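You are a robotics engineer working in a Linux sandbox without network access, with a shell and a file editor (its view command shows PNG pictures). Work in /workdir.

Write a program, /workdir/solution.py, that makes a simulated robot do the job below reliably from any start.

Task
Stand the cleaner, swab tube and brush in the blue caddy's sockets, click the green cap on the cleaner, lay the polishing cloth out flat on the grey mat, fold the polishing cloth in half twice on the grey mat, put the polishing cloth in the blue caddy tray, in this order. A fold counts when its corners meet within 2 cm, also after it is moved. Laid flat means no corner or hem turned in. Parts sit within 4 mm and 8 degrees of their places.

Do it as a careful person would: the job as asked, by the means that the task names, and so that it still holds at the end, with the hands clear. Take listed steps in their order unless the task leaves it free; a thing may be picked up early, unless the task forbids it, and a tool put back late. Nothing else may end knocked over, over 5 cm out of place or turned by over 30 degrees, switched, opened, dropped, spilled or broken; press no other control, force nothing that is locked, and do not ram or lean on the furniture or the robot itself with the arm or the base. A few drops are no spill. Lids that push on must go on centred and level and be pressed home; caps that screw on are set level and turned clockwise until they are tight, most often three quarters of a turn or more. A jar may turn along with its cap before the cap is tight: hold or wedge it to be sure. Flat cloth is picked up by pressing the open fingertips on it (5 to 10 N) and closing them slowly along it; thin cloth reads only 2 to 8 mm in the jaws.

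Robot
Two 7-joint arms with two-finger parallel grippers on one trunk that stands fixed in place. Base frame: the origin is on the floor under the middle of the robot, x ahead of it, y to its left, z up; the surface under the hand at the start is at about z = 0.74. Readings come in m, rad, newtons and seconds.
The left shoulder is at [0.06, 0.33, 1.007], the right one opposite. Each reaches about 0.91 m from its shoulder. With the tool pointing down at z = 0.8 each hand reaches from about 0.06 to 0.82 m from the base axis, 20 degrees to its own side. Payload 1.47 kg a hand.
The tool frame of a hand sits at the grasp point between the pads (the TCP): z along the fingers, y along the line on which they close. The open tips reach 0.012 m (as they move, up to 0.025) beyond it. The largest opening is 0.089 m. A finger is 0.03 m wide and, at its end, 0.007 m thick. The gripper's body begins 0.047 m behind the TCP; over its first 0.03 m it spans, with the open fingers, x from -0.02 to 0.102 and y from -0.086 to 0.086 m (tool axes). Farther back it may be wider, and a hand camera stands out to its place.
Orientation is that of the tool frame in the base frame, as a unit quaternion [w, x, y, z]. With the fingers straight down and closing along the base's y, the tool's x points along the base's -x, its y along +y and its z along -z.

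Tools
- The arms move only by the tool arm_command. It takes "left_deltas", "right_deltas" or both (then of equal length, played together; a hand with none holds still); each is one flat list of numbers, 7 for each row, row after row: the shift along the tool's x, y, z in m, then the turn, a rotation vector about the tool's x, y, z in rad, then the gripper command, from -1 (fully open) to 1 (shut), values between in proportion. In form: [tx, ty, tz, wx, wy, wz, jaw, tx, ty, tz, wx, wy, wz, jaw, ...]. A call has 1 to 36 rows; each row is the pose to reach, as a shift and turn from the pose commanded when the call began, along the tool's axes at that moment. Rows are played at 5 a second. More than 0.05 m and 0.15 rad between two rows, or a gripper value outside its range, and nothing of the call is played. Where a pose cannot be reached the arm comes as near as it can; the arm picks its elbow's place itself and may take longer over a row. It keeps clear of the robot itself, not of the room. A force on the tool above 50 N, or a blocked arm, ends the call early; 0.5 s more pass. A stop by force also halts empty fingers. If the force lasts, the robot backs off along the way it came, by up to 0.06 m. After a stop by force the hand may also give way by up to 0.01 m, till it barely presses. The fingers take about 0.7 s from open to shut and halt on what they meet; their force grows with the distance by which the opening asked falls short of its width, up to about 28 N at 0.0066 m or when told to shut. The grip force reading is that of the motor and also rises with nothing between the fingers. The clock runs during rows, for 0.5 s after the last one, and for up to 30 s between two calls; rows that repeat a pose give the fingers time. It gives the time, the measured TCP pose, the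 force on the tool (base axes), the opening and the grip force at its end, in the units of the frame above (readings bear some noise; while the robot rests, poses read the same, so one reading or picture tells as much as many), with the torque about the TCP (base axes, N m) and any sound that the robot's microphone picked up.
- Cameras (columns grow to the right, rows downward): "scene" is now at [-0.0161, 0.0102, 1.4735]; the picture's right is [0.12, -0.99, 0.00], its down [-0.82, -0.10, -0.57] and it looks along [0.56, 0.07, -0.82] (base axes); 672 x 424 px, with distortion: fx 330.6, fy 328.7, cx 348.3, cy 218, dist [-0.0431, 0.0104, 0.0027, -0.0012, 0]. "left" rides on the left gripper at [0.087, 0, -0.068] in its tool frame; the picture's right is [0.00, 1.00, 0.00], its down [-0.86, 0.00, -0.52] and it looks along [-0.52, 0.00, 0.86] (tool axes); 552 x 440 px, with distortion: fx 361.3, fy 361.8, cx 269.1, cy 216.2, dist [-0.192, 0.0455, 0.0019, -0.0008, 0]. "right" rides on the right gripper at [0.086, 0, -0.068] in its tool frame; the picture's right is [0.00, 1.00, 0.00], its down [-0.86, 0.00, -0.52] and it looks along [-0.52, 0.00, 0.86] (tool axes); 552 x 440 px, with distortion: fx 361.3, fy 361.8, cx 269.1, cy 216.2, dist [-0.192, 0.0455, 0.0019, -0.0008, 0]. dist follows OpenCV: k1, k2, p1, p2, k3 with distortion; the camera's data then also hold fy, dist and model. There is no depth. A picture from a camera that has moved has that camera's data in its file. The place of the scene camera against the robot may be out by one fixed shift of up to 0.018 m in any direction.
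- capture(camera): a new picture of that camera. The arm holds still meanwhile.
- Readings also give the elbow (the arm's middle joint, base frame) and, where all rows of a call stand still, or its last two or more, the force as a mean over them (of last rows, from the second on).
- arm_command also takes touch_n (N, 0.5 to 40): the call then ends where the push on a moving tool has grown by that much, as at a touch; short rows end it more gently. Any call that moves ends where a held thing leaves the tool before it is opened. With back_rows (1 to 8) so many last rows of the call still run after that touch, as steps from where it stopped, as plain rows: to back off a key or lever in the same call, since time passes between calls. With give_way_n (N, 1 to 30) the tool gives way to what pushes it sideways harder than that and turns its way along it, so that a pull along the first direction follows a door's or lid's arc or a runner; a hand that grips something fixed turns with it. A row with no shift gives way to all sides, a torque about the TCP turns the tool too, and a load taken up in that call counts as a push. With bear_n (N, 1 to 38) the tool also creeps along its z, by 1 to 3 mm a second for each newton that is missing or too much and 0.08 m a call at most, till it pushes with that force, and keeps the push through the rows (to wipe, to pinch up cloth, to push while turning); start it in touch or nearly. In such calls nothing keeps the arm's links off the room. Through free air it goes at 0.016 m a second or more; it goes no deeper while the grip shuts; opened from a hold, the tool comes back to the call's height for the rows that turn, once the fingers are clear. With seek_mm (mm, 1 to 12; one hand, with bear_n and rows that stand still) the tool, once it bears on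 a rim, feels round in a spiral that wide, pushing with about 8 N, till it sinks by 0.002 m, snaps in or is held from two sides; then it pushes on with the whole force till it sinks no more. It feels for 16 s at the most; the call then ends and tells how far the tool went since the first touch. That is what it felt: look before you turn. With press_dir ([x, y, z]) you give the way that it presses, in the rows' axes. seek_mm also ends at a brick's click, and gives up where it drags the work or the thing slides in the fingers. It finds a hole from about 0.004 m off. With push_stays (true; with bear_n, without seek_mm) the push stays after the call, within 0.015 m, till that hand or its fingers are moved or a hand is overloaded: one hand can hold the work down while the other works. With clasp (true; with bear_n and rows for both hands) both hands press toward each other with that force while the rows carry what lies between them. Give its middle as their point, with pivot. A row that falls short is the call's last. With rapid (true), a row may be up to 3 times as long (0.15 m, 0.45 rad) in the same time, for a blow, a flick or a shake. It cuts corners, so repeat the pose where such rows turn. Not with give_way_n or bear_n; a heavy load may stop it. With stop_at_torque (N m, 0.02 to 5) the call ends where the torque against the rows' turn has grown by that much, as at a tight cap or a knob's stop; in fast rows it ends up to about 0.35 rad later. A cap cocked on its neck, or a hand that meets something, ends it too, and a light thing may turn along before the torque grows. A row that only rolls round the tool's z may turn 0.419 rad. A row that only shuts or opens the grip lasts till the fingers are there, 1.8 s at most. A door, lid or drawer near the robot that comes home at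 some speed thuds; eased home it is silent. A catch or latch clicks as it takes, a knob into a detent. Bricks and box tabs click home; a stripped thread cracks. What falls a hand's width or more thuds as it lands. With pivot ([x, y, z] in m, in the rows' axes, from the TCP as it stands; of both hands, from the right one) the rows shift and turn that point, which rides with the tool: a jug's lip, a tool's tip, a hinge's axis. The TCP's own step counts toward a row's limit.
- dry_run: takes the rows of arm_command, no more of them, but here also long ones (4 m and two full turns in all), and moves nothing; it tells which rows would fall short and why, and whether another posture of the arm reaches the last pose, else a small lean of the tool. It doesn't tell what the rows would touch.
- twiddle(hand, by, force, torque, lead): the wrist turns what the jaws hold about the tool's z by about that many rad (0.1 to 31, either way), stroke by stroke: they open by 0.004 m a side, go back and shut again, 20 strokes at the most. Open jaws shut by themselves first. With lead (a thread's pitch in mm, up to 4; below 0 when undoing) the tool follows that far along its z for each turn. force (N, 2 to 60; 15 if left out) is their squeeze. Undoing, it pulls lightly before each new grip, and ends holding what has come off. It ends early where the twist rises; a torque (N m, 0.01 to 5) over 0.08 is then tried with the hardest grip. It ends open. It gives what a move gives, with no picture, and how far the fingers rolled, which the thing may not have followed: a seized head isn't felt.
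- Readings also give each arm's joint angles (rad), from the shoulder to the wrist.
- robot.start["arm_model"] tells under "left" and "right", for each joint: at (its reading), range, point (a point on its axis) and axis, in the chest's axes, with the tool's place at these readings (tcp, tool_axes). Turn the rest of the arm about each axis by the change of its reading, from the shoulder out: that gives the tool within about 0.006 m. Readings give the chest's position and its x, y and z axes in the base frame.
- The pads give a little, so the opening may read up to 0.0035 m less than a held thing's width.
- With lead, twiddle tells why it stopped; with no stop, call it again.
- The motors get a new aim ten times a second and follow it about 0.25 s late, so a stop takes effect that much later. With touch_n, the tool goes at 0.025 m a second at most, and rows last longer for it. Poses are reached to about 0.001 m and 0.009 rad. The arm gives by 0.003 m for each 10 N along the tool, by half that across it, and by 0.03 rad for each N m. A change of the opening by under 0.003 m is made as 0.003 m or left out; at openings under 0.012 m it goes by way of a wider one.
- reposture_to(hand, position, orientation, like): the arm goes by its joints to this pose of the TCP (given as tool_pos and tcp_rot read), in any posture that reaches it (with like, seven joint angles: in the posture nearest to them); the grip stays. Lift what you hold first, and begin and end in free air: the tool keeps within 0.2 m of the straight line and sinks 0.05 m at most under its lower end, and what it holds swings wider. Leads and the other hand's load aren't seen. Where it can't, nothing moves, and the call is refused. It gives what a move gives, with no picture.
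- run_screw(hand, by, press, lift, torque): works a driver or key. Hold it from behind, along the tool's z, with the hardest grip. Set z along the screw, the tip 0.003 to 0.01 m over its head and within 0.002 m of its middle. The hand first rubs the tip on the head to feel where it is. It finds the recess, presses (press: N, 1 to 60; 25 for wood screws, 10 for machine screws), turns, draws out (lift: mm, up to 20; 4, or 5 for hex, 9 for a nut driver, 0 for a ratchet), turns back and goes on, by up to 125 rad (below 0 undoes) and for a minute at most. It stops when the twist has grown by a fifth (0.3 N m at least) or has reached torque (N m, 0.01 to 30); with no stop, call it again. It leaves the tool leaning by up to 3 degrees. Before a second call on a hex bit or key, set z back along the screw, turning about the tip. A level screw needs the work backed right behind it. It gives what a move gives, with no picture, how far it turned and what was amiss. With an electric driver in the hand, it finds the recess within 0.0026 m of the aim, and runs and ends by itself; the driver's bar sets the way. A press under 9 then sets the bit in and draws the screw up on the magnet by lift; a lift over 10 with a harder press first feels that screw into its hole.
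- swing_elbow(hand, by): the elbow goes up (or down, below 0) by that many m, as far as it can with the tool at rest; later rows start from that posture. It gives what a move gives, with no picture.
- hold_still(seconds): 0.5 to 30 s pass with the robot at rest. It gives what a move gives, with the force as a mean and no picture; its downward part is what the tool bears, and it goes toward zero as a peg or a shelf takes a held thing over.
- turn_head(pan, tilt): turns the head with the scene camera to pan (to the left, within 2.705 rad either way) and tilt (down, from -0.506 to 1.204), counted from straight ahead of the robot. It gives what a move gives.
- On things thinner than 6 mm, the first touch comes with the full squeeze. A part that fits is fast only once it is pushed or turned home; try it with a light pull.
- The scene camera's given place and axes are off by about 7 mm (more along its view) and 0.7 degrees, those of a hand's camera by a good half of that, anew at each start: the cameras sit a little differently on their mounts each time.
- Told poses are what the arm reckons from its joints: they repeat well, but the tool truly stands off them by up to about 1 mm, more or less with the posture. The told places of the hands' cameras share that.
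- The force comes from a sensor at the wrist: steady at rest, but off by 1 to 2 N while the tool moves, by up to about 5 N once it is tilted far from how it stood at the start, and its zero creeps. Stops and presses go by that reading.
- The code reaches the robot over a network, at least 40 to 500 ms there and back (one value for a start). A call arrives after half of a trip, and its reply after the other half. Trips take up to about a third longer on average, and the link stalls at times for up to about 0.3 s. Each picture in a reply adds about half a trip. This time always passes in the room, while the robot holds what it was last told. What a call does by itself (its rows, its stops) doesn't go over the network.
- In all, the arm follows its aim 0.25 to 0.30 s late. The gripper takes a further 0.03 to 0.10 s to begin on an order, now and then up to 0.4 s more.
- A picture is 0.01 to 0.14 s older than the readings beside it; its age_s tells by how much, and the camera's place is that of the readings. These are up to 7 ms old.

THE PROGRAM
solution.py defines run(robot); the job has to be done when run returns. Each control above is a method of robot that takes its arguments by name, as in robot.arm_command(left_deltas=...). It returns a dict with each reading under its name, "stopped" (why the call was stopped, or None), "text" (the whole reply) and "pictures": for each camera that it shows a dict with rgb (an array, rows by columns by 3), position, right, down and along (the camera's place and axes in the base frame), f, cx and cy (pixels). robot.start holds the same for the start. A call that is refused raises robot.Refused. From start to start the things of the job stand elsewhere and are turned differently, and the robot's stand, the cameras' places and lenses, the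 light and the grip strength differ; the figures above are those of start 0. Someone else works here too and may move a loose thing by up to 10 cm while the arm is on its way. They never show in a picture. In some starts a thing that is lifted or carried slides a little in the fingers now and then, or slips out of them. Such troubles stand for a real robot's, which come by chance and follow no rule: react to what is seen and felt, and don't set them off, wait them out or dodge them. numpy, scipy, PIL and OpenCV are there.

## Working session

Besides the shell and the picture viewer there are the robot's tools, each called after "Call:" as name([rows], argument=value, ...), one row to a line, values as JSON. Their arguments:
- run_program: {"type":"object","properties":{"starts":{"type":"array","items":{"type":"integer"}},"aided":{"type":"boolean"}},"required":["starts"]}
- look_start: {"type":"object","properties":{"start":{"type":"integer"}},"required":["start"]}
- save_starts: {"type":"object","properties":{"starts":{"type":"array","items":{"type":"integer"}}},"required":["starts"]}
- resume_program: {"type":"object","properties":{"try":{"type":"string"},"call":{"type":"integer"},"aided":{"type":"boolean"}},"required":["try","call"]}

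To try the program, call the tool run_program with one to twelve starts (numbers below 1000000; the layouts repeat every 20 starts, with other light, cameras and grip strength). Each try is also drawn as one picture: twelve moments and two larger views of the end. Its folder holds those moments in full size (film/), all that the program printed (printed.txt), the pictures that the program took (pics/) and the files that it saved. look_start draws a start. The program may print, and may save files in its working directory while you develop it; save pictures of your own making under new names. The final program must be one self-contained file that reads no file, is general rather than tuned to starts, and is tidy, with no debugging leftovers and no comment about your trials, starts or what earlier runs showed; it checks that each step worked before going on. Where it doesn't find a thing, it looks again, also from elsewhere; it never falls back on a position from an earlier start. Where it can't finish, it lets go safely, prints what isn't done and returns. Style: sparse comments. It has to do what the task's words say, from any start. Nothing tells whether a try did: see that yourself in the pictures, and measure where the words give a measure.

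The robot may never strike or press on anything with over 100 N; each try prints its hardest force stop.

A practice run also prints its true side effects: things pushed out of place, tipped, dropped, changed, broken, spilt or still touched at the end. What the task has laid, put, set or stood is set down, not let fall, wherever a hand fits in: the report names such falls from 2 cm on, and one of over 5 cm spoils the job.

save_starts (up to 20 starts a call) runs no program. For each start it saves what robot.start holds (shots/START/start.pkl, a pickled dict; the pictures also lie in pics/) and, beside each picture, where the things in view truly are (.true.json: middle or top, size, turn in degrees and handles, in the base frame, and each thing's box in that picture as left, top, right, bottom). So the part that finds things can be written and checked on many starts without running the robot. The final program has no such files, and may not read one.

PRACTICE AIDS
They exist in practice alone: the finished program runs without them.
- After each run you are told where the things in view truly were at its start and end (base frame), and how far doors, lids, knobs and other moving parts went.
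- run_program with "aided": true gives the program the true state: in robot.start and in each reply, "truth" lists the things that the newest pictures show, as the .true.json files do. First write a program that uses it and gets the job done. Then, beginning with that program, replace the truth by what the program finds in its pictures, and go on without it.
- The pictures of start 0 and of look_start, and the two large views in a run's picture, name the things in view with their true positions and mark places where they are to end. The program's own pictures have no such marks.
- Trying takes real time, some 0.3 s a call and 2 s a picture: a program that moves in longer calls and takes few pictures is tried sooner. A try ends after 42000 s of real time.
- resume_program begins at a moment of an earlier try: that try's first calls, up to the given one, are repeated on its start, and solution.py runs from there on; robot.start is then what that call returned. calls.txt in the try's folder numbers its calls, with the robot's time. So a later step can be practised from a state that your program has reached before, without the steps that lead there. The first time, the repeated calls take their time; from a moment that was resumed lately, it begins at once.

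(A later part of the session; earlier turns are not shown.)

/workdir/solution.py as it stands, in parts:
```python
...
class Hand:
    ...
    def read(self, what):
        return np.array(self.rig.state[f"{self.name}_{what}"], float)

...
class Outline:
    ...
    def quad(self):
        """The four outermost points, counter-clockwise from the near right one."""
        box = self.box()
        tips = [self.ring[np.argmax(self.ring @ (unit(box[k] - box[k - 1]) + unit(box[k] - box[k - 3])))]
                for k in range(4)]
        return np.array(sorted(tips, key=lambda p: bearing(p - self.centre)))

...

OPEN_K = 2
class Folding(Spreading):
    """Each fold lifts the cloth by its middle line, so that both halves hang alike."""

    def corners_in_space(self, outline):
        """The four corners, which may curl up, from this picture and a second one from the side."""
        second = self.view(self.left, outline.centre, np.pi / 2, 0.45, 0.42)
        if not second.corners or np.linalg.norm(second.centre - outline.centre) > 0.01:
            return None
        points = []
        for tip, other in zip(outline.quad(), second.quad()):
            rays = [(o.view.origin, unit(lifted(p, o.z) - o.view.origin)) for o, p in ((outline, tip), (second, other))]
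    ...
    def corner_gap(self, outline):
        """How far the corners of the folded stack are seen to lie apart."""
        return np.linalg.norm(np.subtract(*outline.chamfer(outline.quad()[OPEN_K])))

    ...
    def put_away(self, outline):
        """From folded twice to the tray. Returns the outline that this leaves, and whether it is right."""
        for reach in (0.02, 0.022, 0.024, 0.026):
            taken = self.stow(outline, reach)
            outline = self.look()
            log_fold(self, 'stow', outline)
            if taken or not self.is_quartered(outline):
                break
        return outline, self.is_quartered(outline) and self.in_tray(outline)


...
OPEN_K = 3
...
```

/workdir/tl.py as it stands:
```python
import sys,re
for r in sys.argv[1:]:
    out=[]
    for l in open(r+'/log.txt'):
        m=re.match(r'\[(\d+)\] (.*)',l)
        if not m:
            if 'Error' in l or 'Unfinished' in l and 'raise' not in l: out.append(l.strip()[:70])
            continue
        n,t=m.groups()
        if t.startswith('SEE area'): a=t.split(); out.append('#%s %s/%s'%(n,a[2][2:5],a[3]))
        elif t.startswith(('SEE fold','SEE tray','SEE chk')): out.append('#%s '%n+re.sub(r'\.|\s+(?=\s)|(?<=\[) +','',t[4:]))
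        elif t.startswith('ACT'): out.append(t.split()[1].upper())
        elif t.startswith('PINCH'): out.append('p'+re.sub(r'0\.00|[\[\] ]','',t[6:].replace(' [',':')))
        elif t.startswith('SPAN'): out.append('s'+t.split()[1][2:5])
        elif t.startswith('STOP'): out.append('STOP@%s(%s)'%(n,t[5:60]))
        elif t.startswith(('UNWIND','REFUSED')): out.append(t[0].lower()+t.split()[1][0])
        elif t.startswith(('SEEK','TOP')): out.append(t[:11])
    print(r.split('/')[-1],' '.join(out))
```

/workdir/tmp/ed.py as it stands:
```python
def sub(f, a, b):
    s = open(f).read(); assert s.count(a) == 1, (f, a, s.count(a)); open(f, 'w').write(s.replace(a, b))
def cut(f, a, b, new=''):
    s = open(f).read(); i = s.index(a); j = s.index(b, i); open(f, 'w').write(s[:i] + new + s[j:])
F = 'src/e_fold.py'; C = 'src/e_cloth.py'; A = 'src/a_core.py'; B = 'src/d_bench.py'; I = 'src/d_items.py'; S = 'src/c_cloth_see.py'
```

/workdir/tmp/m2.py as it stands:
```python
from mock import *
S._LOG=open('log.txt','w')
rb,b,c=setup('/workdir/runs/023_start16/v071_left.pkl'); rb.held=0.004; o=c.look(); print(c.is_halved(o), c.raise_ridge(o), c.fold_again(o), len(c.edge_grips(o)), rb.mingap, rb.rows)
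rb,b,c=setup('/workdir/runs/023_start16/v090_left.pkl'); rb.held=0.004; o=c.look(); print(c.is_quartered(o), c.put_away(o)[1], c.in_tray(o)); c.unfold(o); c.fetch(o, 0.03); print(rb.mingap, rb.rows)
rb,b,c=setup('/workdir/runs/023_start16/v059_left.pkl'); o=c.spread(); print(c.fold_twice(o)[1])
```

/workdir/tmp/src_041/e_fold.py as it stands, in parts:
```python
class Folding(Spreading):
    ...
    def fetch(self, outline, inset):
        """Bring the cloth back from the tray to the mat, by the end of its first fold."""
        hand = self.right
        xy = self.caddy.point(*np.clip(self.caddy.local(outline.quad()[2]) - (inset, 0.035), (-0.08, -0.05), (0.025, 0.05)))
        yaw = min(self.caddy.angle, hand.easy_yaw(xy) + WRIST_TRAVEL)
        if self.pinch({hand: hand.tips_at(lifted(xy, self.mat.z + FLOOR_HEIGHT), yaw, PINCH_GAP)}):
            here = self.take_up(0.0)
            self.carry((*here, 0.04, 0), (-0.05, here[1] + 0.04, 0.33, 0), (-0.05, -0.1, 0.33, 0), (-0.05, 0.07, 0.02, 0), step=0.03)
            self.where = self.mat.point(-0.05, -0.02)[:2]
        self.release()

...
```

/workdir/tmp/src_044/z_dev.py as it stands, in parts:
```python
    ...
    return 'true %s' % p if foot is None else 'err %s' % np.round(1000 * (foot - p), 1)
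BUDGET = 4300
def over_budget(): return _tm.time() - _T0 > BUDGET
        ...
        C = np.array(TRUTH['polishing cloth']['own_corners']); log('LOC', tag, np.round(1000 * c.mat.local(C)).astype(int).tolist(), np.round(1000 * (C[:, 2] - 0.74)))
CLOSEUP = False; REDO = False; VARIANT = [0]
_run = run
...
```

```bash
cd /workdir; python - <<'P'
exec(open('tmp/ed.py').read())
sub(F, "\n\nOPEN_K = 2\nclass Folding", "\n\nclass Folding")
sub(F, "outline.quad()[OPEN_K]", "outline.quad()[2]")
sub(F, "(0.02, 0.022, 0.024, 0.026)", "(0.015, 0.017, 0.019, 0.021)")
sub('src/z_dev.py', "BUDGET = 4300", "BUDGET = 7000")
sub('src/z_dev.py', "REDO = False", "REDO = True")
P
./build.sh src/z_dev.py; python -m pyflakes solution.py; cd tmp; timeout 500 python m2.py 2>&1 | tail -15
```

```text
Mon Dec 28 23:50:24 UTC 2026
True True True 1 0.33732984270952027 155
True False False
0.18599544747372365 348
False
python3.13: No module named pyflakes
```

Call:
run_program(starts=[182,186,187,188,189,190,191,192,193,194,195,198], aided=true)

```text
start 182: the program ran to its end; ended at 162 s after 65 calls; force stops 0; side effects: clean bottle on the floor; picture: runs/046_start182/film.png
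truly, at the start (base frame, m): screen cleaner middle [0.334, -0.077, 0.791], turned -174.0 degrees; swab tube middle [0.319, 0.025, 0.779], turned 59.0 degrees; dust brush middle [0.353, -0.272, 0.79], turned -119.0 degrees; cleaner cap middle [0.386, -0.149, 0.754], turned 160.0 degrees; polishing cloth middle [0.481, 0.357, 0.756], its own corners [[0.452, 0.328, 0.741], [0.505, 0.28, 0.752], [0.574, 0.447, 0.741], [0.433, 0.388, 0.741]], 25% lying open; grey mat top [0.52, 0.14, 0.74], turned -90.0 degrees; blue caddy tray top [0.525, -0.165, 0.744], turned -90.0 degrees; cleaning caddy middle [0.553, -0.165, 0.756], turned -90.0 degrees; dead battery middle [0.416, 0.538, 0.742], turned -90.0 degrees; bench supply middle [0.546, -0.43, 0.81], turned -90.0 degrees
truly, at the end (base frame, m): screen cleaner middle [0.88, 0.034, 0.017], turned 1.0 degrees; swab tube middle [0.319, 0.025, 0.779], turned 59.0 degrees; dust brush middle [0.353, -0.272, 0.79], turned -119.0 degrees; cleaner cap middle [0.386, -0.149, 0.754], turned 160.0 degrees; polishing cloth middle [0.481, 0.357, 0.756], its own corners [[0.452, 0.328, 0.741], [0.505, 0.28, 0.752], [0.574, 0.447, 0.741], [0.433, 0.388, 0.741]], 25% lying open; grey mat top [0.52, 0.14, 0.74], turned -90.0 degrees; blue caddy tray top [0.525, -0.165, 0.744], turned -90.0 degrees; dead battery middle [0.416, 0.538, 0.742], turned -90.0 degrees; smartphone cover middle [0.435, 0.62, 0.744], turned -90.0 degrees; bench supply middle [0.546, -0.43, 0.81], turned -90.0 degrees; cleaning caddy middle [0.553, -0.165, 0.756], turned -90.0 degrees; coil plate middle [0.555, 0.62, 0.743], turned -90.0 degrees; red test lead middle [0.38, -0.466, 0.743]; black test lead middle [0.275, -0.466, 0.743]; connector bracket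 middle [0.625, 0.62, 0.742], turned -90.0 degrees; new battery middle [0.426, 0.875, 0.754], turned -90.0 degrees
Stopped, because the cleaner is not seen standing on the table. Not done: stand the cleaner in its socket; stand the swab tube in its socket; stand the brush in its socket; click the cap on the cleaner; lay the cloth flat, fold it twice and put it in the tray.

start 186: the program ran to its end; ended at 709 s after 256 calls; force stops 0; side effects: none; picture: runs/046_start186/film.png
truly, at the start (base frame, m): screen cleaner middle [0.353, -0.292, 0.791], turned -147.0 degrees; swab tube middle [0.329, -0.114, 0.779], turned 2.0 degrees; dust brush middle [0.339, -0.352, 0.79], turned -95.0 degrees; cleaner cap middle [0.351, -0.198, 0.754], turned 52.0 degrees; polishing cloth middle [0.564, 0.255, 0.757], its own corners [[0.529, 0.235, 0.741], [0.561, 0.177, 0.751], [0.685, 0.326, 0.741], [0.515, 0.292, 0.747]], 24% lying open; grey mat top [0.52, 0.04, 0.74], turned -90.0 degrees; blue caddy tray top [0.525, -0.265, 0.744], turned -90.0 degrees; cleaning caddy middle [0.553, -0.265, 0.756], turned -90.0 degrees; dead battery middle [0.416, 0.438, 0.742], turned -90.0 degrees; coil plate middle [0.555, 0.52, 0.743], turned -90.0 degrees; smartphone cover middle [0.435, 0.52, 0.744], turned -90.0 degrees; bench supply middle [0.546, -0.53, 0.81], turned -90.0 degrees; connector bracket middle [0.625, 0.52, 0.742], turned -90.0 degrees
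truly, at the end (base frame, m): screen cleaner middle [0.649, -0.2, 0.795], turned 150.0 degrees; swab tube middle [0.649, -0.269, 0.783], turned -41.0 degrees; dust brush middle [0.648, -0.331, 0.794], turned -95.0 degrees; cleaner cap middle [0.649, -0.2, 0.837], turned -75.0 degrees; polishing cloth middle [0.52, -0.261, 0.748], its own corners [[0.589, -0.186, 0.752], [0.588, -0.191, 0.757], [0.589, -0.194, 0.745], [0.585, -0.188, 0.749]], 27% lying open; grey mat top [0.52, 0.04, 0.74], turned -90.0 degrees; blue caddy tray top [0.52, -0.265, 0.744], turned -90.0 degrees; dead battery middle [0.416, 0.438, 0.742], turned -90.0 degrees; smartphone cover middle [0.435, 0.52, 0.744], turned -90.0 degrees; bench supply middle [0.546, -0.53, 0.81], turned -90.0 degrees; cleaning caddy middle [0.548, -0.265, 0.756], turned -90.0 degrees; coil plate middle [0.555, 0.52, 0.743], turned -90.0 degrees; red test lead middle [0.38, -0.566, 0.743]; black test lead middle [0.275, -0.566, 0.743]; connector bracket middle [0.625, 0.52, 0.742], turned -90.0 degrees; new battery middle [0.426, 0.775, 0.754], turned -90.0 degrees

start 187: the program ran to its end; ended at 664 s after 228 calls; force stops 0; side effects: none; picture: runs/046_start187/film.png
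truly, at the start (base frame, m): screen cleaner middle [0.435, -0.113, 0.791], turned -132.0 degrees; swab tube middle [0.382, -0.188, 0.779], turned -85.0 degrees; dust brush middle [0.441, -0.308, 0.79], turned -93.0 degrees; cleaner cap middle [0.435, -0.177, 0.754], turned -52.0 degrees; polishing cloth middle [0.584, 0.313, 0.757], its own corners [[0.542, 0.283, 0.741], [0.589, 0.221, 0.754], [0.686, 0.385, 0.741], [0.533, 0.351, 0.749]], 26% lying open; grey mat top [0.57, 0.09, 0.74], turned -90.0 degrees; blue caddy tray top [0.575, -0.215, 0.744], turned -90.0 degrees; cleaning caddy middle [0.603, -0.215, 0.756], turned -90.0 degrees; bench supply middle [0.596, -0.48, 0.81], turned -90.0 degrees; dead battery middle [0.466, 0.488, 0.742], turned -90.0 degrees; red test lead middle [0.43, -0.516, 0.743]; black test lead middle [0.325, -0.516, 0.743]
truly, at the end (base frame, m): screen cleaner middle [0.703, -0.148, 0.795], turned 142.0 degrees; swab tube middle [0.703, -0.217, 0.783], turned -159.0 degrees; dust brush middle [0.703, -0.28, 0.794], turned -94.0 degrees; cleaner cap middle [0.703, -0.148, 0.837], turned -51.0 degrees; polishing cloth middle [0.574, -0.21, 0.748], its own corners [[0.637, -0.135, 0.748], [0.638, -0.131, 0.75], [0.641, -0.137, 0.751], [0.638, -0.136, 0.746]], 26% lying open; grey mat top [0.57, 0.09, 0.74], turned -90.0 degrees; blue caddy tray top [0.575, -0.214, 0.744], turned -90.0 degrees; dead battery middle [0.466, 0.488, 0.742], turned -90.0 degrees; smartphone cover middle [0.485, 0.57, 0.744], turned -90.0 degrees; bench supply middle [0.596, -0.48, 0.81], turned -90.0 degrees; black test lead middle [0.325, -0.516, 0.743]; red test lead middle [0.43, -0.516, 0.743]; cleaning caddy middle [0.603, -0.214, 0.756],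 turned -90.0 degrees; coil plate middle [0.605, 0.57, 0.743], turned -90.0 degrees; connector bracket middle [0.675, 0.57, 0.742], turned -90.0 degrees

start 188: the program ran to its end; ended at 1491 s after 458 calls; force stops 0; side effects: none; picture: runs/046_start188/film.png
truly, at the start (base frame, m): screen cleaner middle [0.36, -0.214, 0.791], turned -105.0 degrees; swab tube middle [0.37, -0.386, 0.779], turned -115.0 degrees; dust brush middle [0.391, -0.314, 0.79], turned -104.0 degrees; cleaner cap middle [0.335, -0.276, 0.754], turned -22.0 degrees; polishing cloth middle [0.533, 0.274, 0.757], its own corners [[0.48, 0.249, 0.741], [0.52, 0.183, 0.76], [0.663, 0.321, 0.741], [0.492, 0.326, 0.759]], 28% lying open; grey mat top [0.52, 0.04, 0.74], turned -90.0 degrees; blue caddy tray top [0.525, -0.265, 0.744], turned -90.0 degrees; cleaning caddy middle [0.553, -0.265, 0.756], turned -90.0 degrees; bench supply middle [0.546, -0.53, 0.81], turned -90.0 degrees; red test lead middle [0.38, -0.566, 0.743]; black test lead middle [0.275, -0.566, 0.743]
truly, at the end (base frame, m): screen cleaner middle [0.653, -0.198, 0.795], turned -168.0 degrees; swab tube middle [0.652, -0.266, 0.783], turned -121.0 degrees; dust brush middle [0.652, -0.33, 0.794], turned -143.0 degrees; cleaner cap middle [0.653, -0.198, 0.838], turned 1.0 degrees; polishing cloth middle [0.49, 0.055, 0.742], its own corners [[0.344, 0.203, 0.741], [0.636, 0.182, 0.742], [0.62, -0.092, 0.759], [0.353, -0.085, 0.755]], 97% lying open; grey mat top [0.52, 0.04, 0.74], turned -90.0 degrees; blue caddy tray top [0.524, -0.262, 0.744], turned -91.0 degrees; dead battery middle [0.416, 0.438, 0.742], turned -90.0 degrees; smartphone cover middle [0.435, 0.52, 0.744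], turned -90.0 degrees; bench supply middle [0.546, -0.53, 0.81], turned -90.0 degrees; cleaning caddy middle [0.552, -0.262, 0.756], turned -91.0 degrees; coil plate middle [0.555, 0.52, 0.743], turned -90.0 degrees; red test lead middle [0.38, -0.566, 0.743]; black test lead middle [0.275, -0.566, 0.743]; connector bracket middle [0.625, 0.52, 0.742], turned -90.0 degrees; new battery middle [0.426, 0.775, 0.754], turned -90.0 degrees
Stopped, because the cloth is not laid flat. Not done: lay the cloth flat, fold it twice and put it in the tray.

start 189: the program ran to its end; ended at 1409 s after 397 calls; force stops 0; side effects: none; picture: runs/046_start189/film.png
truly, at the start (base frame, m): screen cleaner middle [0.386, -0.17, 0.791], turned -119.0 degrees; swab tube middle [0.34, -0.36, 0.779], turned 8.0 degrees; dust brush middle [0.347, -0.302, 0.79], turned -75.0 degrees; cleaner cap middle [0.37, -0.23, 0.754], turned 20.0 degrees; polishing cloth middle [0.462, 0.274, 0.757], its own corners [[0.43, 0.241, 0.741], [0.48, 0.194, 0.757], [0.569, 0.355, 0.741], [0.412, 0.306, 0.744]], 26% lying open; grey mat top [0.52, 0.04, 0.74], turned -90.0 degrees; blue caddy tray top [0.525, -0.265, 0.744], turned -90.0 degrees; cleaning caddy middle [0.553, -0.265, 0.756], turned -90.0 degrees; bench supply middle [0.546, -0.53, 0.81], turned -90.0 degrees; red test lead middle [0.38, -0.566, 0.743]; dead battery middle [0.416, 0.438, 0.742], turned -90.0 degrees; black test lead middle [0.275, -0.566, 0.743]; bench meter middle [0.55, -0.7, 0.79], turned -90.0 degrees
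truly, at the end (base frame, m): screen cleaner middle [0.653, -0.199, 0.795], turned 170.0 degrees; swab tube middle [0.653, -0.267, 0.783], turned 11.0 degrees; dust brush middle [0.653, -0.331, 0.794], turned -74.0 degrees; cleaner cap middle [0.653, -0.198, 0.838], turned -106.0 degrees; polishing cloth middle [0.524, 0.215, 0.753], its own corners [[0.438, 0.259, 0.741], [0.595, 0.132, 0.743], [0.497, 0.188, 0.741], [0.461, 0.337, 0.754]], 32% lying open; grey mat top [0.52, 0.04, 0.74], turned -90.0 degrees; blue caddy tray top [0.525, -0.265, 0.744], turned -90.0 degrees; dead battery middle [0.416, 0.438, 0.742], turned -90.0 degrees; smartphone cover middle [0.435, 0.52, 0.744], turned -90.0 degrees; bench supply middle [0.546, -0.53, 0.81], turned -90.0 degrees; cleaning caddy middle [0.553, -0.265, 0.756], turned -90.0 degrees; coil plate middle [0.555, 0.52, 0.743], turned -90.0 degrees; red test lead middle [0.38, -0.566, 0.743]; black test lead middle [0.275, -0.566, 0.743]; connector bracket middle [0.625, 0.52, 0.742], turned -90.0 degrees; new battery middle [0.426, 0.775, 0.754], turned -90.0 degrees
Stopped, because the cloth is not laid flat. Not done: lay the cloth flat, fold it twice and put it in the tray.

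start 190: the program ran to its end; ended at 1735 s after 442 calls; force stops 0; side effects: none; picture: runs/046_start190/film.png
truly, at the start (base frame, m): screen cleaner middle [0.313, -0.189, 0.791], turned -40.0 degrees; swab tube middle [0.374, -0.369, 0.779], turned -124.0 degrees; dust brush middle [0.374, -0.463, 0.79], turned -110.0 degrees; cleaner cap middle [0.351, -0.26, 0.754], turned -159.0 degrees; polishing cloth middle [0.486, 0.166, 0.757], its own corners [[0.439, 0.134, 0.741], [0.491, 0.079, 0.754], [0.604, 0.237, 0.741], [0.433, 0.212, 0.741]], 28% lying open; grey mat top [0.52, -0.06, 0.74], turned -90.0 degrees; blue caddy tray top [0.525, -0.365, 0.744], turned -90.0 degrees; bench supply middle [0.546, -0.63, 0.81], turned -90.0 degrees; cleaning caddy middle [0.553, -0.365, 0.756], turned -90.0 degrees; red test lead middle [0.38, -0.666, 0.743]; dead battery middle [0.416, 0.338, 0.742], turned -90.0 degrees; bench meter middle [0.55, -0.8, 0.79], turned -90.0 degrees; smartphone cover middle [0.435, 0.42, 0.744], turned -90.0 degrees; coil plate middle [0.555, 0.42, 0.743], turned -90.0 degrees
truly, at the end (base frame, m): screen cleaner middle [0.652, -0.289, 0.795], turned -11.0 degrees; swab tube middle [0.654, -0.359, 0.783], turned -150.0 degrees; dust brush middle [0.655, -0.421, 0.794], turned -105.0 degrees; cleaner cap middle [0.652, -0.289, 0.837], turned 180.0 degrees; polishing cloth middle [0.574, -0.012, 0.745], its own corners [[0.569, 0.151, 0.747], [0.49, 0.124, 0.753], [0.481, -0.165, 0.749], [0.532, -0.122, 0.75]], 58% lying open; grey mat top [0.52, -0.06, 0.74], turned -90.0 degrees; blue caddy tray top [0.526, -0.358, 0.744], turned -89.0 degrees; dead battery middle [0.416, 0.338, 0.742],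 turned -90.0 degrees; smartphone cover middle [0.435, 0.42, 0.744], turned -90.0 degrees; bench supply middle [0.546, -0.63, 0.81], turned -90.0 degrees; cleaning caddy middle [0.554, -0.358, 0.756], turned -89.0 degrees; coil plate middle [0.555, 0.42, 0.743], turned -90.0 degrees; red test lead middle [0.38, -0.666, 0.743]; black test lead middle [0.275, -0.666, 0.743]; connector bracket middle [0.625, 0.42, 0.742], turned -90.0 degrees; new battery middle [0.426, 0.675, 0.754], turned -90.0 degrees
Stopped, because the cloth is not laid flat. Not done: lay the cloth flat, fold it twice and put it in the tray.

start 191: the program ran to its end; ended at 649 s after 229 calls; force stops 0; side effects: none; picture: runs/046_start191/film.png
truly, at the start (base frame, m): screen cleaner middle [0.384, -0.105, 0.791], turned 7.0 degrees; swab tube middle [0.303, -0.317, 0.779], turned 147.0 degrees; dust brush middle [0.368, -0.298, 0.79], turned -90.0 degrees; cleaner cap middle [0.373, -0.205, 0.754], turned -6.0 degrees; polishing cloth middle [0.522, 0.344, 0.755], its own corners [[0.475, 0.299, 0.741], [0.54, 0.257, 0.748], [0.593, 0.444, 0.741], [0.457, 0.37, 0.743]], 28% lying open; grey mat top [0.52, 0.09, 0.74], turned -90.0 degrees; blue caddy tray top [0.525, -0.215, 0.744], turned -90.0 degrees; cleaning caddy middle [0.553, -0.215, 0.756], turned -90.0 degrees; bench supply middle [0.546, -0.48, 0.81], turned -90.0 degrees; red test lead middle [0.38, -0.516, 0.743]; black test lead middle [0.275, -0.516, 0.743]; dead battery middle [0.416, 0.488, 0.742], turned -90.0 degrees
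truly, at the end (base frame, m): screen cleaner middle [0.653, -0.149, 0.795], turned 7.0 degrees; swab tube middle [0.654, -0.217, 0.783], turned 71.0 degrees; dust brush middle [0.654, -0.281, 0.794], turned -88.0 degrees; cleaner cap middle [0.653, -0.149, 0.837], turned -1.0 degrees; polishing cloth middle [0.521, -0.21, 0.748], its own corners [[0.588, -0.134, 0.745], [0.586, -0.135, 0.748], [0.587, -0.139, 0.745], [0.583, -0.134, 0.745]], 26% lying open; grey mat top [0.52, 0.09, 0.74], turned -90.0 degrees; blue caddy tray top [0.525, -0.214, 0.744], turned -90.0 degrees; dead battery middle [0.416, 0.488, 0.742], turned -90.0 degrees; smartphone cover middle [0.435, 0.57, 0.744], turned -90.0 degrees; bench supply middle [0.546, -0.48, 0.81], turned -90.0 degrees; cleaning caddy middle [0.553, -0.214, 0.756], turned -90.0 degrees; coil plate middle [0.555, 0.57, 0.743], turned -90.0 degrees; red test lead middle [0.38, -0.516, 0.743]; black test lead middle [0.275, -0.516, 0.743]; connector bracket middle [0.625, 0.57, 0.742], turned -90.0 degrees; new battery middle [0.426, 0.825, 0.754], turned -90.0 degrees

start 192: the program ran to its end; ended at 1228 s after 383 calls; force stops 0; side effects: none; picture: runs/046_start192/film.png
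truly, at the start (base frame, m): screen cleaner middle [0.412, -0.253, 0.791], turned -108.0 degrees; swab tube middle [0.409, -0.394, 0.779], turned -85.0 degrees; dust brush middle [0.438, -0.466, 0.79], turned -92.0 degrees; cleaner cap middle [0.419, -0.32, 0.754], turned -71.0 degrees; polishing cloth middle [0.569, 0.145, 0.756], its own corners [[0.523, 0.128, 0.741], [0.561, 0.062, 0.753], [0.688, 0.192, 0.741], [0.523, 0.198, 0.741]], 28% lying open; grey mat top [0.57, -0.06, 0.74], turned -90.0 degrees; blue caddy tray top [0.575, -0.365, 0.744], turned -90.0 degrees; cleaning caddy middle [0.603, -0.365, 0.756], turned -90.0 degrees; dead battery middle [0.467, 0.338, 0.742], turned -90.0 degrees; bench supply middle [0.595, -0.63, 0.81], turned -90.0 degrees; smartphone cover middle [0.485, 0.42, 0.744], turned -90.0 degrees; red test lead middle [0.43, -0.667, 0.743]
truly, at the end (base frame, m): screen cleaner middle [0.703, -0.298, 0.795], turned 171.0 degrees; swab tube middle [0.704, -0.368, 0.783], turned -79.0 degrees; dust brush middle [0.703, -0.43, 0.794], turned -94.0 degrees; cleaner cap middle [0.703, -0.298, 0.837], turned -73.0 degrees; polishing cloth middle [0.614, -0.043, 0.746], its own corners [[0.606, -0.23, 0.741], [0.57, -0.073, 0.743], [0.702, 0.134, 0.741], [0.492, -0.01, 0.75]], 58% lying open; grey mat top [0.57, -0.06, 0.74], turned -90.0 degrees; blue caddy tray top [0.575, -0.364, 0.744], turned -90.0 degrees; dead battery middle [0.467, 0.338, 0.742], turned -90.0 degrees; smartphone cover middle [0.485, 0.42, 0.744], turned -90.0 degrees; bench supply middle [0.595, -0.63, 0.81], turned -90.0 degrees; black test lead middle [0.325, -0.666, 0.743]; red test lead middle [0.43, -0.667, 0.743]; cleaning caddy middle [0.603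, -0.364, 0.756], turned -90.0 degrees; coil plate middle [0.605, 0.42, 0.743], turned -90.0 degrees; connector bracket middle [0.675, 0.42, 0.742], turned -90.0 degrees
Stopped, because the cloth is not laid flat. Not done: lay the cloth flat, fold it twice and put it in the tray.

start 193: the program ran to its end; ended at 747 s after 253 calls; force stops 0; side effects: none; picture: runs/046_start193/film.png
truly, at the start (base frame, m): screen cleaner middle [0.357, -0.076, 0.791], turned -83.0 degrees; swab tube middle [0.359, -0.183, 0.779], turned -101.0 degrees; dust brush middle [0.357, -0.243, 0.79], turned -53.0 degrees; cleaner cap middle [0.387, -0.132, 0.754], turned -86.0 degrees; polishing cloth middle [0.511, 0.389, 0.757], its own corners [[0.469, 0.345, 0.741], [0.538, 0.306, 0.756], [0.598, 0.487, 0.741], [0.444, 0.405, 0.755]], 30% lying open; grey mat top [0.52, 0.14, 0.74], turned -90.0 degrees; blue caddy tray top [0.525, -0.165, 0.744], turned -90.0 degrees; cleaning caddy middle [0.553, -0.165, 0.756], turned -90.0 degrees; bench supply middle [0.546, -0.43, 0.81], turned -90.0 degrees; red test lead middle [0.38, -0.466, 0.743]; black test lead middle [0.275, -0.466, 0.743]
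truly, at the end (base frame, m): screen cleaner middle [0.652, -0.103, 0.795], turned 161.0 degrees; swab tube middle [0.651, -0.171, 0.783], turned 73.0 degrees; dust brush middle [0.65, -0.235, 0.794], turned -51.0 degrees; cleaner cap middle [0.652, -0.103, 0.838], turned -85.0 degrees; polishing cloth middle [0.522, -0.16, 0.748], its own corners [[0.587, -0.084, 0.75], [0.587, -0.086, 0.745], [0.591, -0.094, 0.745], [0.59, -0.088, 0.75]], 27% lying open; grey mat top [0.52, 0.14, 0.74], turned -90.0 degrees; blue caddy tray top [0.523, -0.167, 0.744], turned -91.0 degrees; dead battery middle [0.416, 0.538, 0.742], turned -90.0 degrees; smartphone cover middle [0.435, 0.62, 0.744], turned -90.0 degrees; bench supply middle [0.546, -0.43, 0.81], turned -90.0 degrees; cleaning caddy middle [0.551, -0.167, 0.756], turned -91.0 degrees; coil plate middle [0.555, 0.62, 0.743], turned -90.0 degrees; red test lead middle [0.38, -0.466, 0.743]; black test lead middle [0.275, -0.466, 0.743]; connector bracket middle [0.625, 0.62, 0.742], turned -90.0 degrees; new battery middle [0.426, 0.875, 0.754], turned -90.0 degrees

start 194: the program ran to its end; ended at 851 s after 258 calls; force stops 0; side effects: none; picture: runs/046_start194/film.png
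truly, at the start (base frame, m): screen cleaner middle [0.404, -0.188, 0.791], turned 57.0 degrees; swab tube middle [0.403, -0.3, 0.779], turned 142.0 degrees; dust brush middle [0.419, -0.243, 0.79], turned -64.0 degrees; cleaner cap middle [0.38, -0.392, 0.754], turned -8.0 degrees; polishing cloth middle [0.618, 0.264, 0.757], its own corners [[0.553, 0.256, 0.741], [0.587, 0.181, 0.747], [0.701, 0.295, 0.741], [0.577, 0.323, 0.741]], 25% lying open; grey mat top [0.57, 0.04, 0.74], turned -90.0 degrees; blue caddy tray top [0.575, -0.265, 0.744], turned -90.0 degrees; dead battery middle [0.466, 0.438, 0.742], turned -90.0 degrees; cleaning caddy middle [0.603, -0.265, 0.756], turned -90.0 degrees; smartphone cover middle [0.485, 0.52, 0.744], turned -90.0 degrees; bench supply middle [0.596, -0.53, 0.81], turned -90.0 degrees
truly, at the end (base frame, m): screen cleaner middle [0.703, -0.199, 0.795], turned -46.0 degrees; swab tube middle [0.703, -0.268, 0.783], turned 133.0 degrees; dust brush middle [0.703, -0.331, 0.794], turned -64.0 degrees; cleaner cap middle [0.703, -0.199, 0.838], turned 0.0 degrees; polishing cloth middle [0.575, -0.259, 0.748], its own corners [[0.642, -0.182, 0.747], [0.644, -0.191, 0.75], [0.643, -0.191, 0.745], [0.636, -0.182, 0.746]], 26% lying open; grey mat top [0.57, 0.04, 0.74], turned -90.0 degrees; blue caddy tray top [0.575, -0.265, 0.744], turned -90.0 degrees; dead battery middle [0.466, 0.438, 0.742], turned -90.0 degrees; smartphone cover middle [0.485, 0.52, 0.744], turned -90.0 degrees; bench supply middle [0.596, -0.53, 0.81], turned -90.0 degrees; black test lead middle [0.325, -0.566, 0.743]; red test lead middle [0.43, -0.566, 0.743]; cleaning caddy middle [0.603, -0.265, 0.756], turned -90.0 degrees; coil plate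 middle [0.605, 0.52, 0.743], turned -90.0 degrees; connector bracket middle [0.675, 0.52, 0.742], turned -90.0 degrees

start 195: the program ran to its end; ended at 674 s after 208 calls; force stops 0; side effects: none; picture: runs/046_start195/film.png
truly, at the start (base frame, m): screen cleaner middle [0.279, -0.139, 0.791], turned 65.0 degrees; swab tube middle [0.313, -0.321, 0.779], turned 31.0 degrees; dust brush middle [0.317, -0.41, 0.79], turned -94.0 degrees; cleaner cap middle [0.31, -0.244, 0.754], turned -110.0 degrees; polishing cloth middle [0.517, 0.23, 0.758], its own corners [[0.455, 0.215, 0.741], [0.514, 0.146, 0.741], [0.584, 0.293, 0.741], [0.453, 0.269, 0.744]], 26% lying open; grey mat top [0.47, -0.01, 0.74], turned -90.0 degrees; blue caddy tray top [0.475, -0.315, 0.744], turned -90.0 degrees; cleaning caddy middle [0.503, -0.315, 0.756], turned -90.0 degrees; bench supply middle [0.496, -0.58, 0.81], turned -90.0 degrees; red test lead middle [0.33, -0.616, 0.743]; dead battery middle [0.366, 0.388, 0.742], turned -90.0 degrees
truly, at the end (base frame, m): screen cleaner middle [0.599, -0.255, 0.795], turned 63.0 degrees; swab tube middle [0.598, -0.324, 0.783], turned 54.0 degrees; dust brush middle [0.597, -0.386, 0.794], turned -92.0 degrees; cleaner cap middle [0.599, -0.255, 0.837], turned 108.0 degrees; polishing cloth middle [0.468, -0.316, 0.748], its own corners [[0.534, -0.24, 0.748], [0.533, -0.247, 0.755], [0.535, -0.247, 0.746], [0.531, -0.24, 0.746]], 26% lying open; grey mat top [0.47, -0.01, 0.74], turned -90.0 degrees; blue caddy tray top [0.47, -0.319, 0.744], turned -91.0 degrees; dead battery middle [0.366, 0.388, 0.742], turned -90.0 degrees; smartphone cover middle [0.385, 0.47, 0.744], turned -90.0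 degrees; bench supply middle [0.496, -0.58, 0.81], turned -90.0 degrees; cleaning caddy middle [0.498, -0.319, 0.756], turned -91.0 degrees; coil plate middle [0.505, 0.47, 0.743], turned -90.0 degrees; connector bracket middle [0.575, 0.47, 0.742], turned -90.0 degrees; red test lead middle [0.33, -0.616, 0.743]; black test lead middle [0.225, -0.616, 0.743]; bench meter middle [0.5, -0.75, 0.79], turned -90.0 degrees

start 198: the program ran to its end; ended at 1482 s after 436 calls; force stops 0; side effects: none; picture: runs/046_start198/film.png
truly, at the start (base frame, m): screen cleaner middle [0.438, -0.236, 0.791], turned 112.0 degrees; swab tube middle [0.461, -0.131, 0.779], turned 27.0 degrees; dust brush middle [0.444, -0.293, 0.79], turned -79.0 degrees; cleaner cap middle [0.457, -0.349, 0.754], turned -131.0 degrees; polishing cloth middle [0.703, 0.346, 0.756], its own corners [[0.658, 0.314, 0.741], [0.714, 0.262, 0.747], [0.808, 0.425, 0.741], [0.655, 0.374, 0.741]], 27% lying open; grey mat top [0.62, 0.09, 0.74], turned -90.0 degrees; blue caddy tray top [0.625, -0.215, 0.744], turned -90.0 degrees; cleaning caddy middle [0.653, -0.215, 0.756], turned -90.0 degrees; black test lead middle [0.375, -0.516, 0.743]; bench supply middle [0.646, -0.48, 0.81], turned -90.0 degrees; dead battery middle [0.516, 0.488, 0.742], turned -90.0 degrees; red test lead middle [0.48, -0.516, 0.743]
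truly, at the end (base frame, m): screen cleaner middle [0.755, -0.143, 0.795], turned 9.0 degrees; swab tube middle [0.753, -0.213, 0.783], turned 24.0 degrees; dust brush middle [0.752, -0.275, 0.794], turned 102.0 degrees; cleaner cap middle [0.755, -0.143, 0.838], turned -130.0 degrees; polishing cloth middle [0.625, -0.204, 0.748], its own corners [[0.69, -0.128, 0.747], [0.689, -0.135, 0.75], [0.697, -0.139, 0.745], [0.689, -0.128, 0.745]], 26% lying open; grey mat top [0.62, 0.09, 0.74], turned -90.0 degrees; blue caddy tray top [0.626, -0.207, 0.744], turned -91.0 degrees; dead battery middle [0.516, 0.488, 0.742], turned -90.0 degrees; smartphone cover middle [0.535, 0.57, 0.744], turned -90.0 degrees; black test lead middle [0.375, -0.516, 0.743]; red test lead middle [0.48, -0.516, 0.743]; bench supply middle [0.646, -0.48, 0.81], turned -90.0 degrees; cleaning caddy middle [0.654, -0.208, 0.756], turned -91.0 degrees; coil plate middle [0.655, 0.57, 0.743], turned -90.0 degrees
```

```bash
cd /workdir; python tl.py runs/046_*
```

```text
046_start182 ul
046_start186 SEEK -0.001 #124 020/0.24 OPEN p0:24 p0:1 s275 #143 038/0.45 OPEN p0:21 p0:32 s257 #160 054/0.63 HEM p0:24,24 s259 #170 071/0.82 WIPE #176 086/0.98 WIPE #182 086/0.99 SHIFT ur #189 086/0.98 UNCURL #201 087/0.98 p0:24,24 s248 #213 fold1 G10 149x299 a440 c5 p0:38 #220 fold-tent G10 169x264 a376 c6 phem:38 pmid:46 pend:46 #235 fold2 G13 151x155 a226 c8 pshut:32 pscoop:24 #245 tray G12 151x155 a227 c4 pshut:38 pscoop:38 pin:38 #255 tray G12 148x153 a223 c3
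046_start187 ul ur SEEK 0.0001 #114 023/0.26 OPEN p0:32 p0:2 s246 #131 048/0.57 OPEN p0:29 p1:23 s234 #150 070/0.8 WIPE ur #158 075/0.86 WIPE #164 085/0.97 SHIFT #169 087/0.98 UNCURL #181 087/0.99 p0:23,23 s250 #193 fold1 G6 151x302 a446 c6 p0:64 #200 fold-tent G6 171x274 a392 c3 phem:41 pmid:43 pend:41 #215 fold2 G13 153x155 a229 c12 pshut:52 pscoop:52 pin:52 #227 tray G7 152x154 a228 c11
046_start188 ur SEEK -0.005 SEEK -0.001 TOP 0.00119 #131 024/0.28 OPEN ul p0:27 p0:23 s226 ur #152 045/0.53 HEM p0:23,23 s206 #162 070/0.8 WIPE #170 081/0.93 WIPE #176 084/0.96 SMOOTH #185 086/0.98 SHIFT ul ur #194 086/0.98 UNCURL #206 086/0.97 p0:23,23 s249 #218 fold1 G6 150x302 a441 c4 p0:46 #225 fold-tent G6 168x271 a383 c4 phem:46 pmid:42 pend:42 #240 fold2 G11 150x153 a225 c7 pshut:68 pscoop:19 #250 tray G11 151x155 a229 c8 pshut:19 pscoop:19 #258 tray G12 150x158 a228 c12 pshut:0.0 pscoop:0.0 #266 tray G13 151x158 a230 c13 pshut:0.0 pscoop:0.0 #274 tray G14 150x158 a230 c4 REDO p0:23 p0:49 s206 #291 036/0.42 OPEN p0:27 p0:23 s260 #308 058/0.67 HEM p0:23,23 s255 #318 071/0.81 WIPE #324 086/0.98 UNCURL #336 087/0.99 p0:23,23 s248 #348 fold1 G10 150x302 a445 c4 p0:49 #355 fold-tent G9 169x269 a381 c6 phem:0.0125 pmid:34 pend:34 #370 fold2 G27 158x159 a234 c31 REDO p0:27 p0:3 s233 #387 039/0.45 OPEN p0:23 p0:23 s196 ur #406 060/0.69 HEM ul p0:23,34 s223 #418 062/0.71 OPEN p0:23 p0:49 s242 #435 052/0.61 HEM p0:23,23 s249 #445 072/0.81 WIPE #451 073/0.84 WIPE #457 085/0.97
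046_start189 ur SEEK 9.9999 SEEK -0.000 TOP 0.00089 #116 022/0.26 OPEN p0:23 p0:21 s249 #133 045/0.54 OPEN p0:23 p0:27 s261 #150 054/0.63 HEM p0:23,23 s255 ur #162 072/0.84 WIPE #168 078/0.88 WIPE #174 087/0.99 UNCURL #186 087/1.0 p0:23,23 s253 #198 fold1 G5 150x300 a439 c4 p0:44 #205 fold-tent G5 174x273 a383 c5 phem:32 pmid:36 pend:36 #220 fold2 G22 152x165 a234 c26 REDO p0:21 p0:27 s229 #237 047/0.56 HEM p0:23,32 s256 #247 040/0.47 OPEN p0:21 p0:23 s298 #264 053/0.62 HEM p0:23,23 s250 #274 073/0.84 WIPE #280 085/0.97 UNCURL #292 086/0.99 p0:23,23 s253 #304 fold1 G7 151x299 a439 c4 p0:53 #311 fold-tent G6 169x269 a384 c5 phem:71 pmid:36 pend:36 #326 fold2 G26 158x158 a230 c29 REDO p0:23 p0:57 s215 #345 044/0.51 OPEN p0:23 p0:32 s211 ul ur #365 031/0.37 OPEN p0:84 p0:32 s269 #384 022/0.27 OPEN p0:27 STOP@391(pinch False) #396 027/0.32
046_start190 ur SEEK -0.001 SEEK -0.000 #113 024/0.28 OPEN ul p0:24 p0:19 s230 #132 044/0.53 OPEN p0:24 p0:19 s245 ur #151 062/0.72 HEM p0:24,24 s254 #161 073/0.84 WIPE #167 086/1.0 UNCURL #179 087/1.0 p0:24,24 s248 #191 fold1 G9 150x300 a446 c5 p0:24 #198 fold-tent G8 172x287 a399 c6 phem:79 pmid:31 pend:31 #213 fold2 G64 162x176 a244 c48 REDO p0:24 p0:24 s220 #230 045/0.51 HEM p0:24,24 s257 #240 069/0.79 WIPE ur #248 087/0.99 UNCURL #260 087/1.0 p0:24,24 s246 #272 fold1 G9 151x300 a445 c11 p0:41 #279 fold-tent G9 169x271 a381 c15 phem:6 pmid:43 pend:53 #294 fold2 G19 153x156 a225 c22 REDO p0:19 p0:43 s213 #311 045/0.52 OPEN p0:24 p0:24 s306 #328 046/0.54 HEM p0:24,24 s213 #338 068/0.78 WIPE #346 076/0.88 WIPE #354 084/0.96 HEM p0:24,24 s252 #364 072/0.83 WIPE ur #372 073/0.83 WIPE #378 086/0.98 UNCURL #390 087/0.99 p0:24,24 s241 #402 fold1 G13 151x299 a439 c3 p0:24 #409 fold-tent G13 170x283 a394 c4 phem:96 pmid:41 pend:36 #424 fold2 G80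 165x196 a252 c81 REDO p0:19 p0:24 s246 #441 050/0.58
046_start191 ul #113 024/0.28 OPEN p0:23 p1:26 s220 #132 048/0.55 HEM p0:23,23 s214 #142 070/0.8 WIPE #148 084/0.96 WIPE #154 086/0.98 SMOOTH #163 087/0.99 SHIFT ul #170 087/0.99 UNCURL #182 087/0.99 p0:23,23 s247 #194 fold1 G4 150x300 a444 c5 p0:43 #201 fold-tent G4 169x268 a382 c3 phem:4 pmid:4 pend:4 #216 fold2 G9 153x155 a228 c6 pshut:36 pscoop:33 pin:33 #228 tray G6 150x152 a223 c6
046_start192 SEEK 0.0004 #110 023/0.28 OPEN ul p0:25 p1:25 s240 #131 045/0.54 HEM p0:21,97 s236 #141 049/0.57 OPEN p0:65 p0:25 s224 #158 034/0.4 OPEN p0:0.0116 p0:15 s219 ur #179 040/0.47 OPEN p0:25 p0:21 s271 #196 042/0.5 OPEN p0:32 p0:25 s258 #213 044/0.52 OPEN p0:4 p0:4 s227 #232 030/0.37 OPEN p0:4 p0:25 s235 ur #251 043/0.51 OPEN ul p0:4 p0:25 s251 #270 041/0.48 OPEN p0:65 p0:21 s247 #287 044/0.53 OPEN p0:25 p0:29 s245 ur #308 029/0.35 OPEN p0:47 p0:21 s236 #327 035/0.42 OPEN p0:55 p0:25 s267 #344 049/0.57 OPEN p0:32 p0:55 s248 #363 026/0.32 OPEN p0:4 p0:25 s260 ur #382 049/0.58
046_start193 ul ur SEEK -0.001 TOP 0.00090 #120 025/0.3 OPEN p0:27 p0:24 s221 ur #139 042/0.5 OPEN p0:24 STOP@146(pinch False) #151 034/0.41 OPEN p0:24 p0:24 s220 #168 076/0.88 WIPE #174 080/0.93 WIPE #180 081/0.94 SMOOTH #189 084/0.98 SHIFT #194 085/0.99 UNCURL #206 085/0.99 p0:24,24 s248 #218 fold1 G4 150x297 a439 c4 p0:44 #225 fold-tent G5 173x276 a384 c6 phem:36 pmid:41 pend:41 #240 fold2 G16 150x156 a225 c12 pshut:53 pscoop:44 pin:48 #252 tray G12 150x155 a224 c9
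046_start194 ur TOP 0.00069 #115 021/0.25 OPEN ul p0:48 p0:16 s239 #134 044/0.52 OPEN p0:23 p0:0.0 #149 030/0.36 OPEN p0:32 p0:0.0 ur #166 026/0.33 OPEN p0:29 p0:08 s270 #183 047/0.55 HEM p0:23,23 s258 #193 072/0.83 WIPE #199 086/0.98 UNCURL #211 087/0.98 p0:23,23 s250 #223 fold1 G10 150x301 a444 c5 p0:52 #230 fold-tent G10 172x278 a390 c4 phem:36 pmid:4 pend:4 #245 fold2 G14 151x156 a229 c10 pshut:4 pscoop:32 pin:36 #257 tray G13 152x156 a226 c6
046_start195 ur SEEK -0.001 #112 022/0.26 OPEN p0:28 p1:28 s211 ur #133 058/0.68 HEM p0:23,23 s261 #143 073/0.83 WIPE #149 087/1.0 UNCURL #161 087/1.0 p0:23,23 s248 #173 fold1 G10 151x301 a443 c4 p0:44 #180 fold-tent G9 167x259 a374 c4 phem:44 pmid:39 pend:39 #195 fold2 G13 151x155 a228 c10 pshut:37 pscoop:32 pin:32 #207 tray G12 151x154 a225 c4
046_start198 ul ur SEEK -0.001 TOP 0.00212 #120 024/0.27 OPEN p0:3 p1:41 s171 #139 032/0.37 OPEN p0:22 p0:0.0 #154 026/0.31 OPEN p0:22 p0:22 s214 #171 031/0.36 OPEN p0:19 p0:3 s232 #188 053/0.61 HEM p0:37,0.0 #194 054/0.62 HEM p0:19,22 s210 ur #206 075/0.85 WIPE #214 076/0.87 WIPE #222 076/0.87 HEM p0:19,19 s256 #232 072/0.82 WIPE #238 086/0.97 WIPE #244 087/0.98 UNCURL #256 087/0.99 p0:22,22 s247 #268 fold1 G8 150x300 a444 c4 p0:44 #275 fold-tent G8 170x270 a386 c5 phem:0.0115 pmid:41 pend:37 #290 fold2 G18 155x158 a233 c15 pshut:22 pscoop:22 #300 tray G21 158x158 a236 c19 pshut:22 pscoop:22 #308 tray G23 158x159 a238 c20 pshut:22 pscoop:19 #316 tray G23 158x159 a237 c20 pshut:22 pscoop:22 #324 tray G23 158x160 a238 c19 REDO p0:22 p0:37 s225 #341 040/0.46 HEM p0:37,22 s258 #351 068/0.78 WIPE #357 077/0.86 WIPE #363 083/0.95 SMOOTH #372 086/0.97 SHIFT #377 087/0.98 UNCURL #389 087/0.98 p0:22,22 s244 #401 fold1 G8 150x303 a444 c7 p0:44 #408 fold-tent G7 170x271 a384 c4 phem:37 pmid:37 pend:37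 #423 fold2 G15 151x156 a227 c16 pshut:44 pscoop:41 pin:44 #435 tray G14 153x155 a222 c16
```

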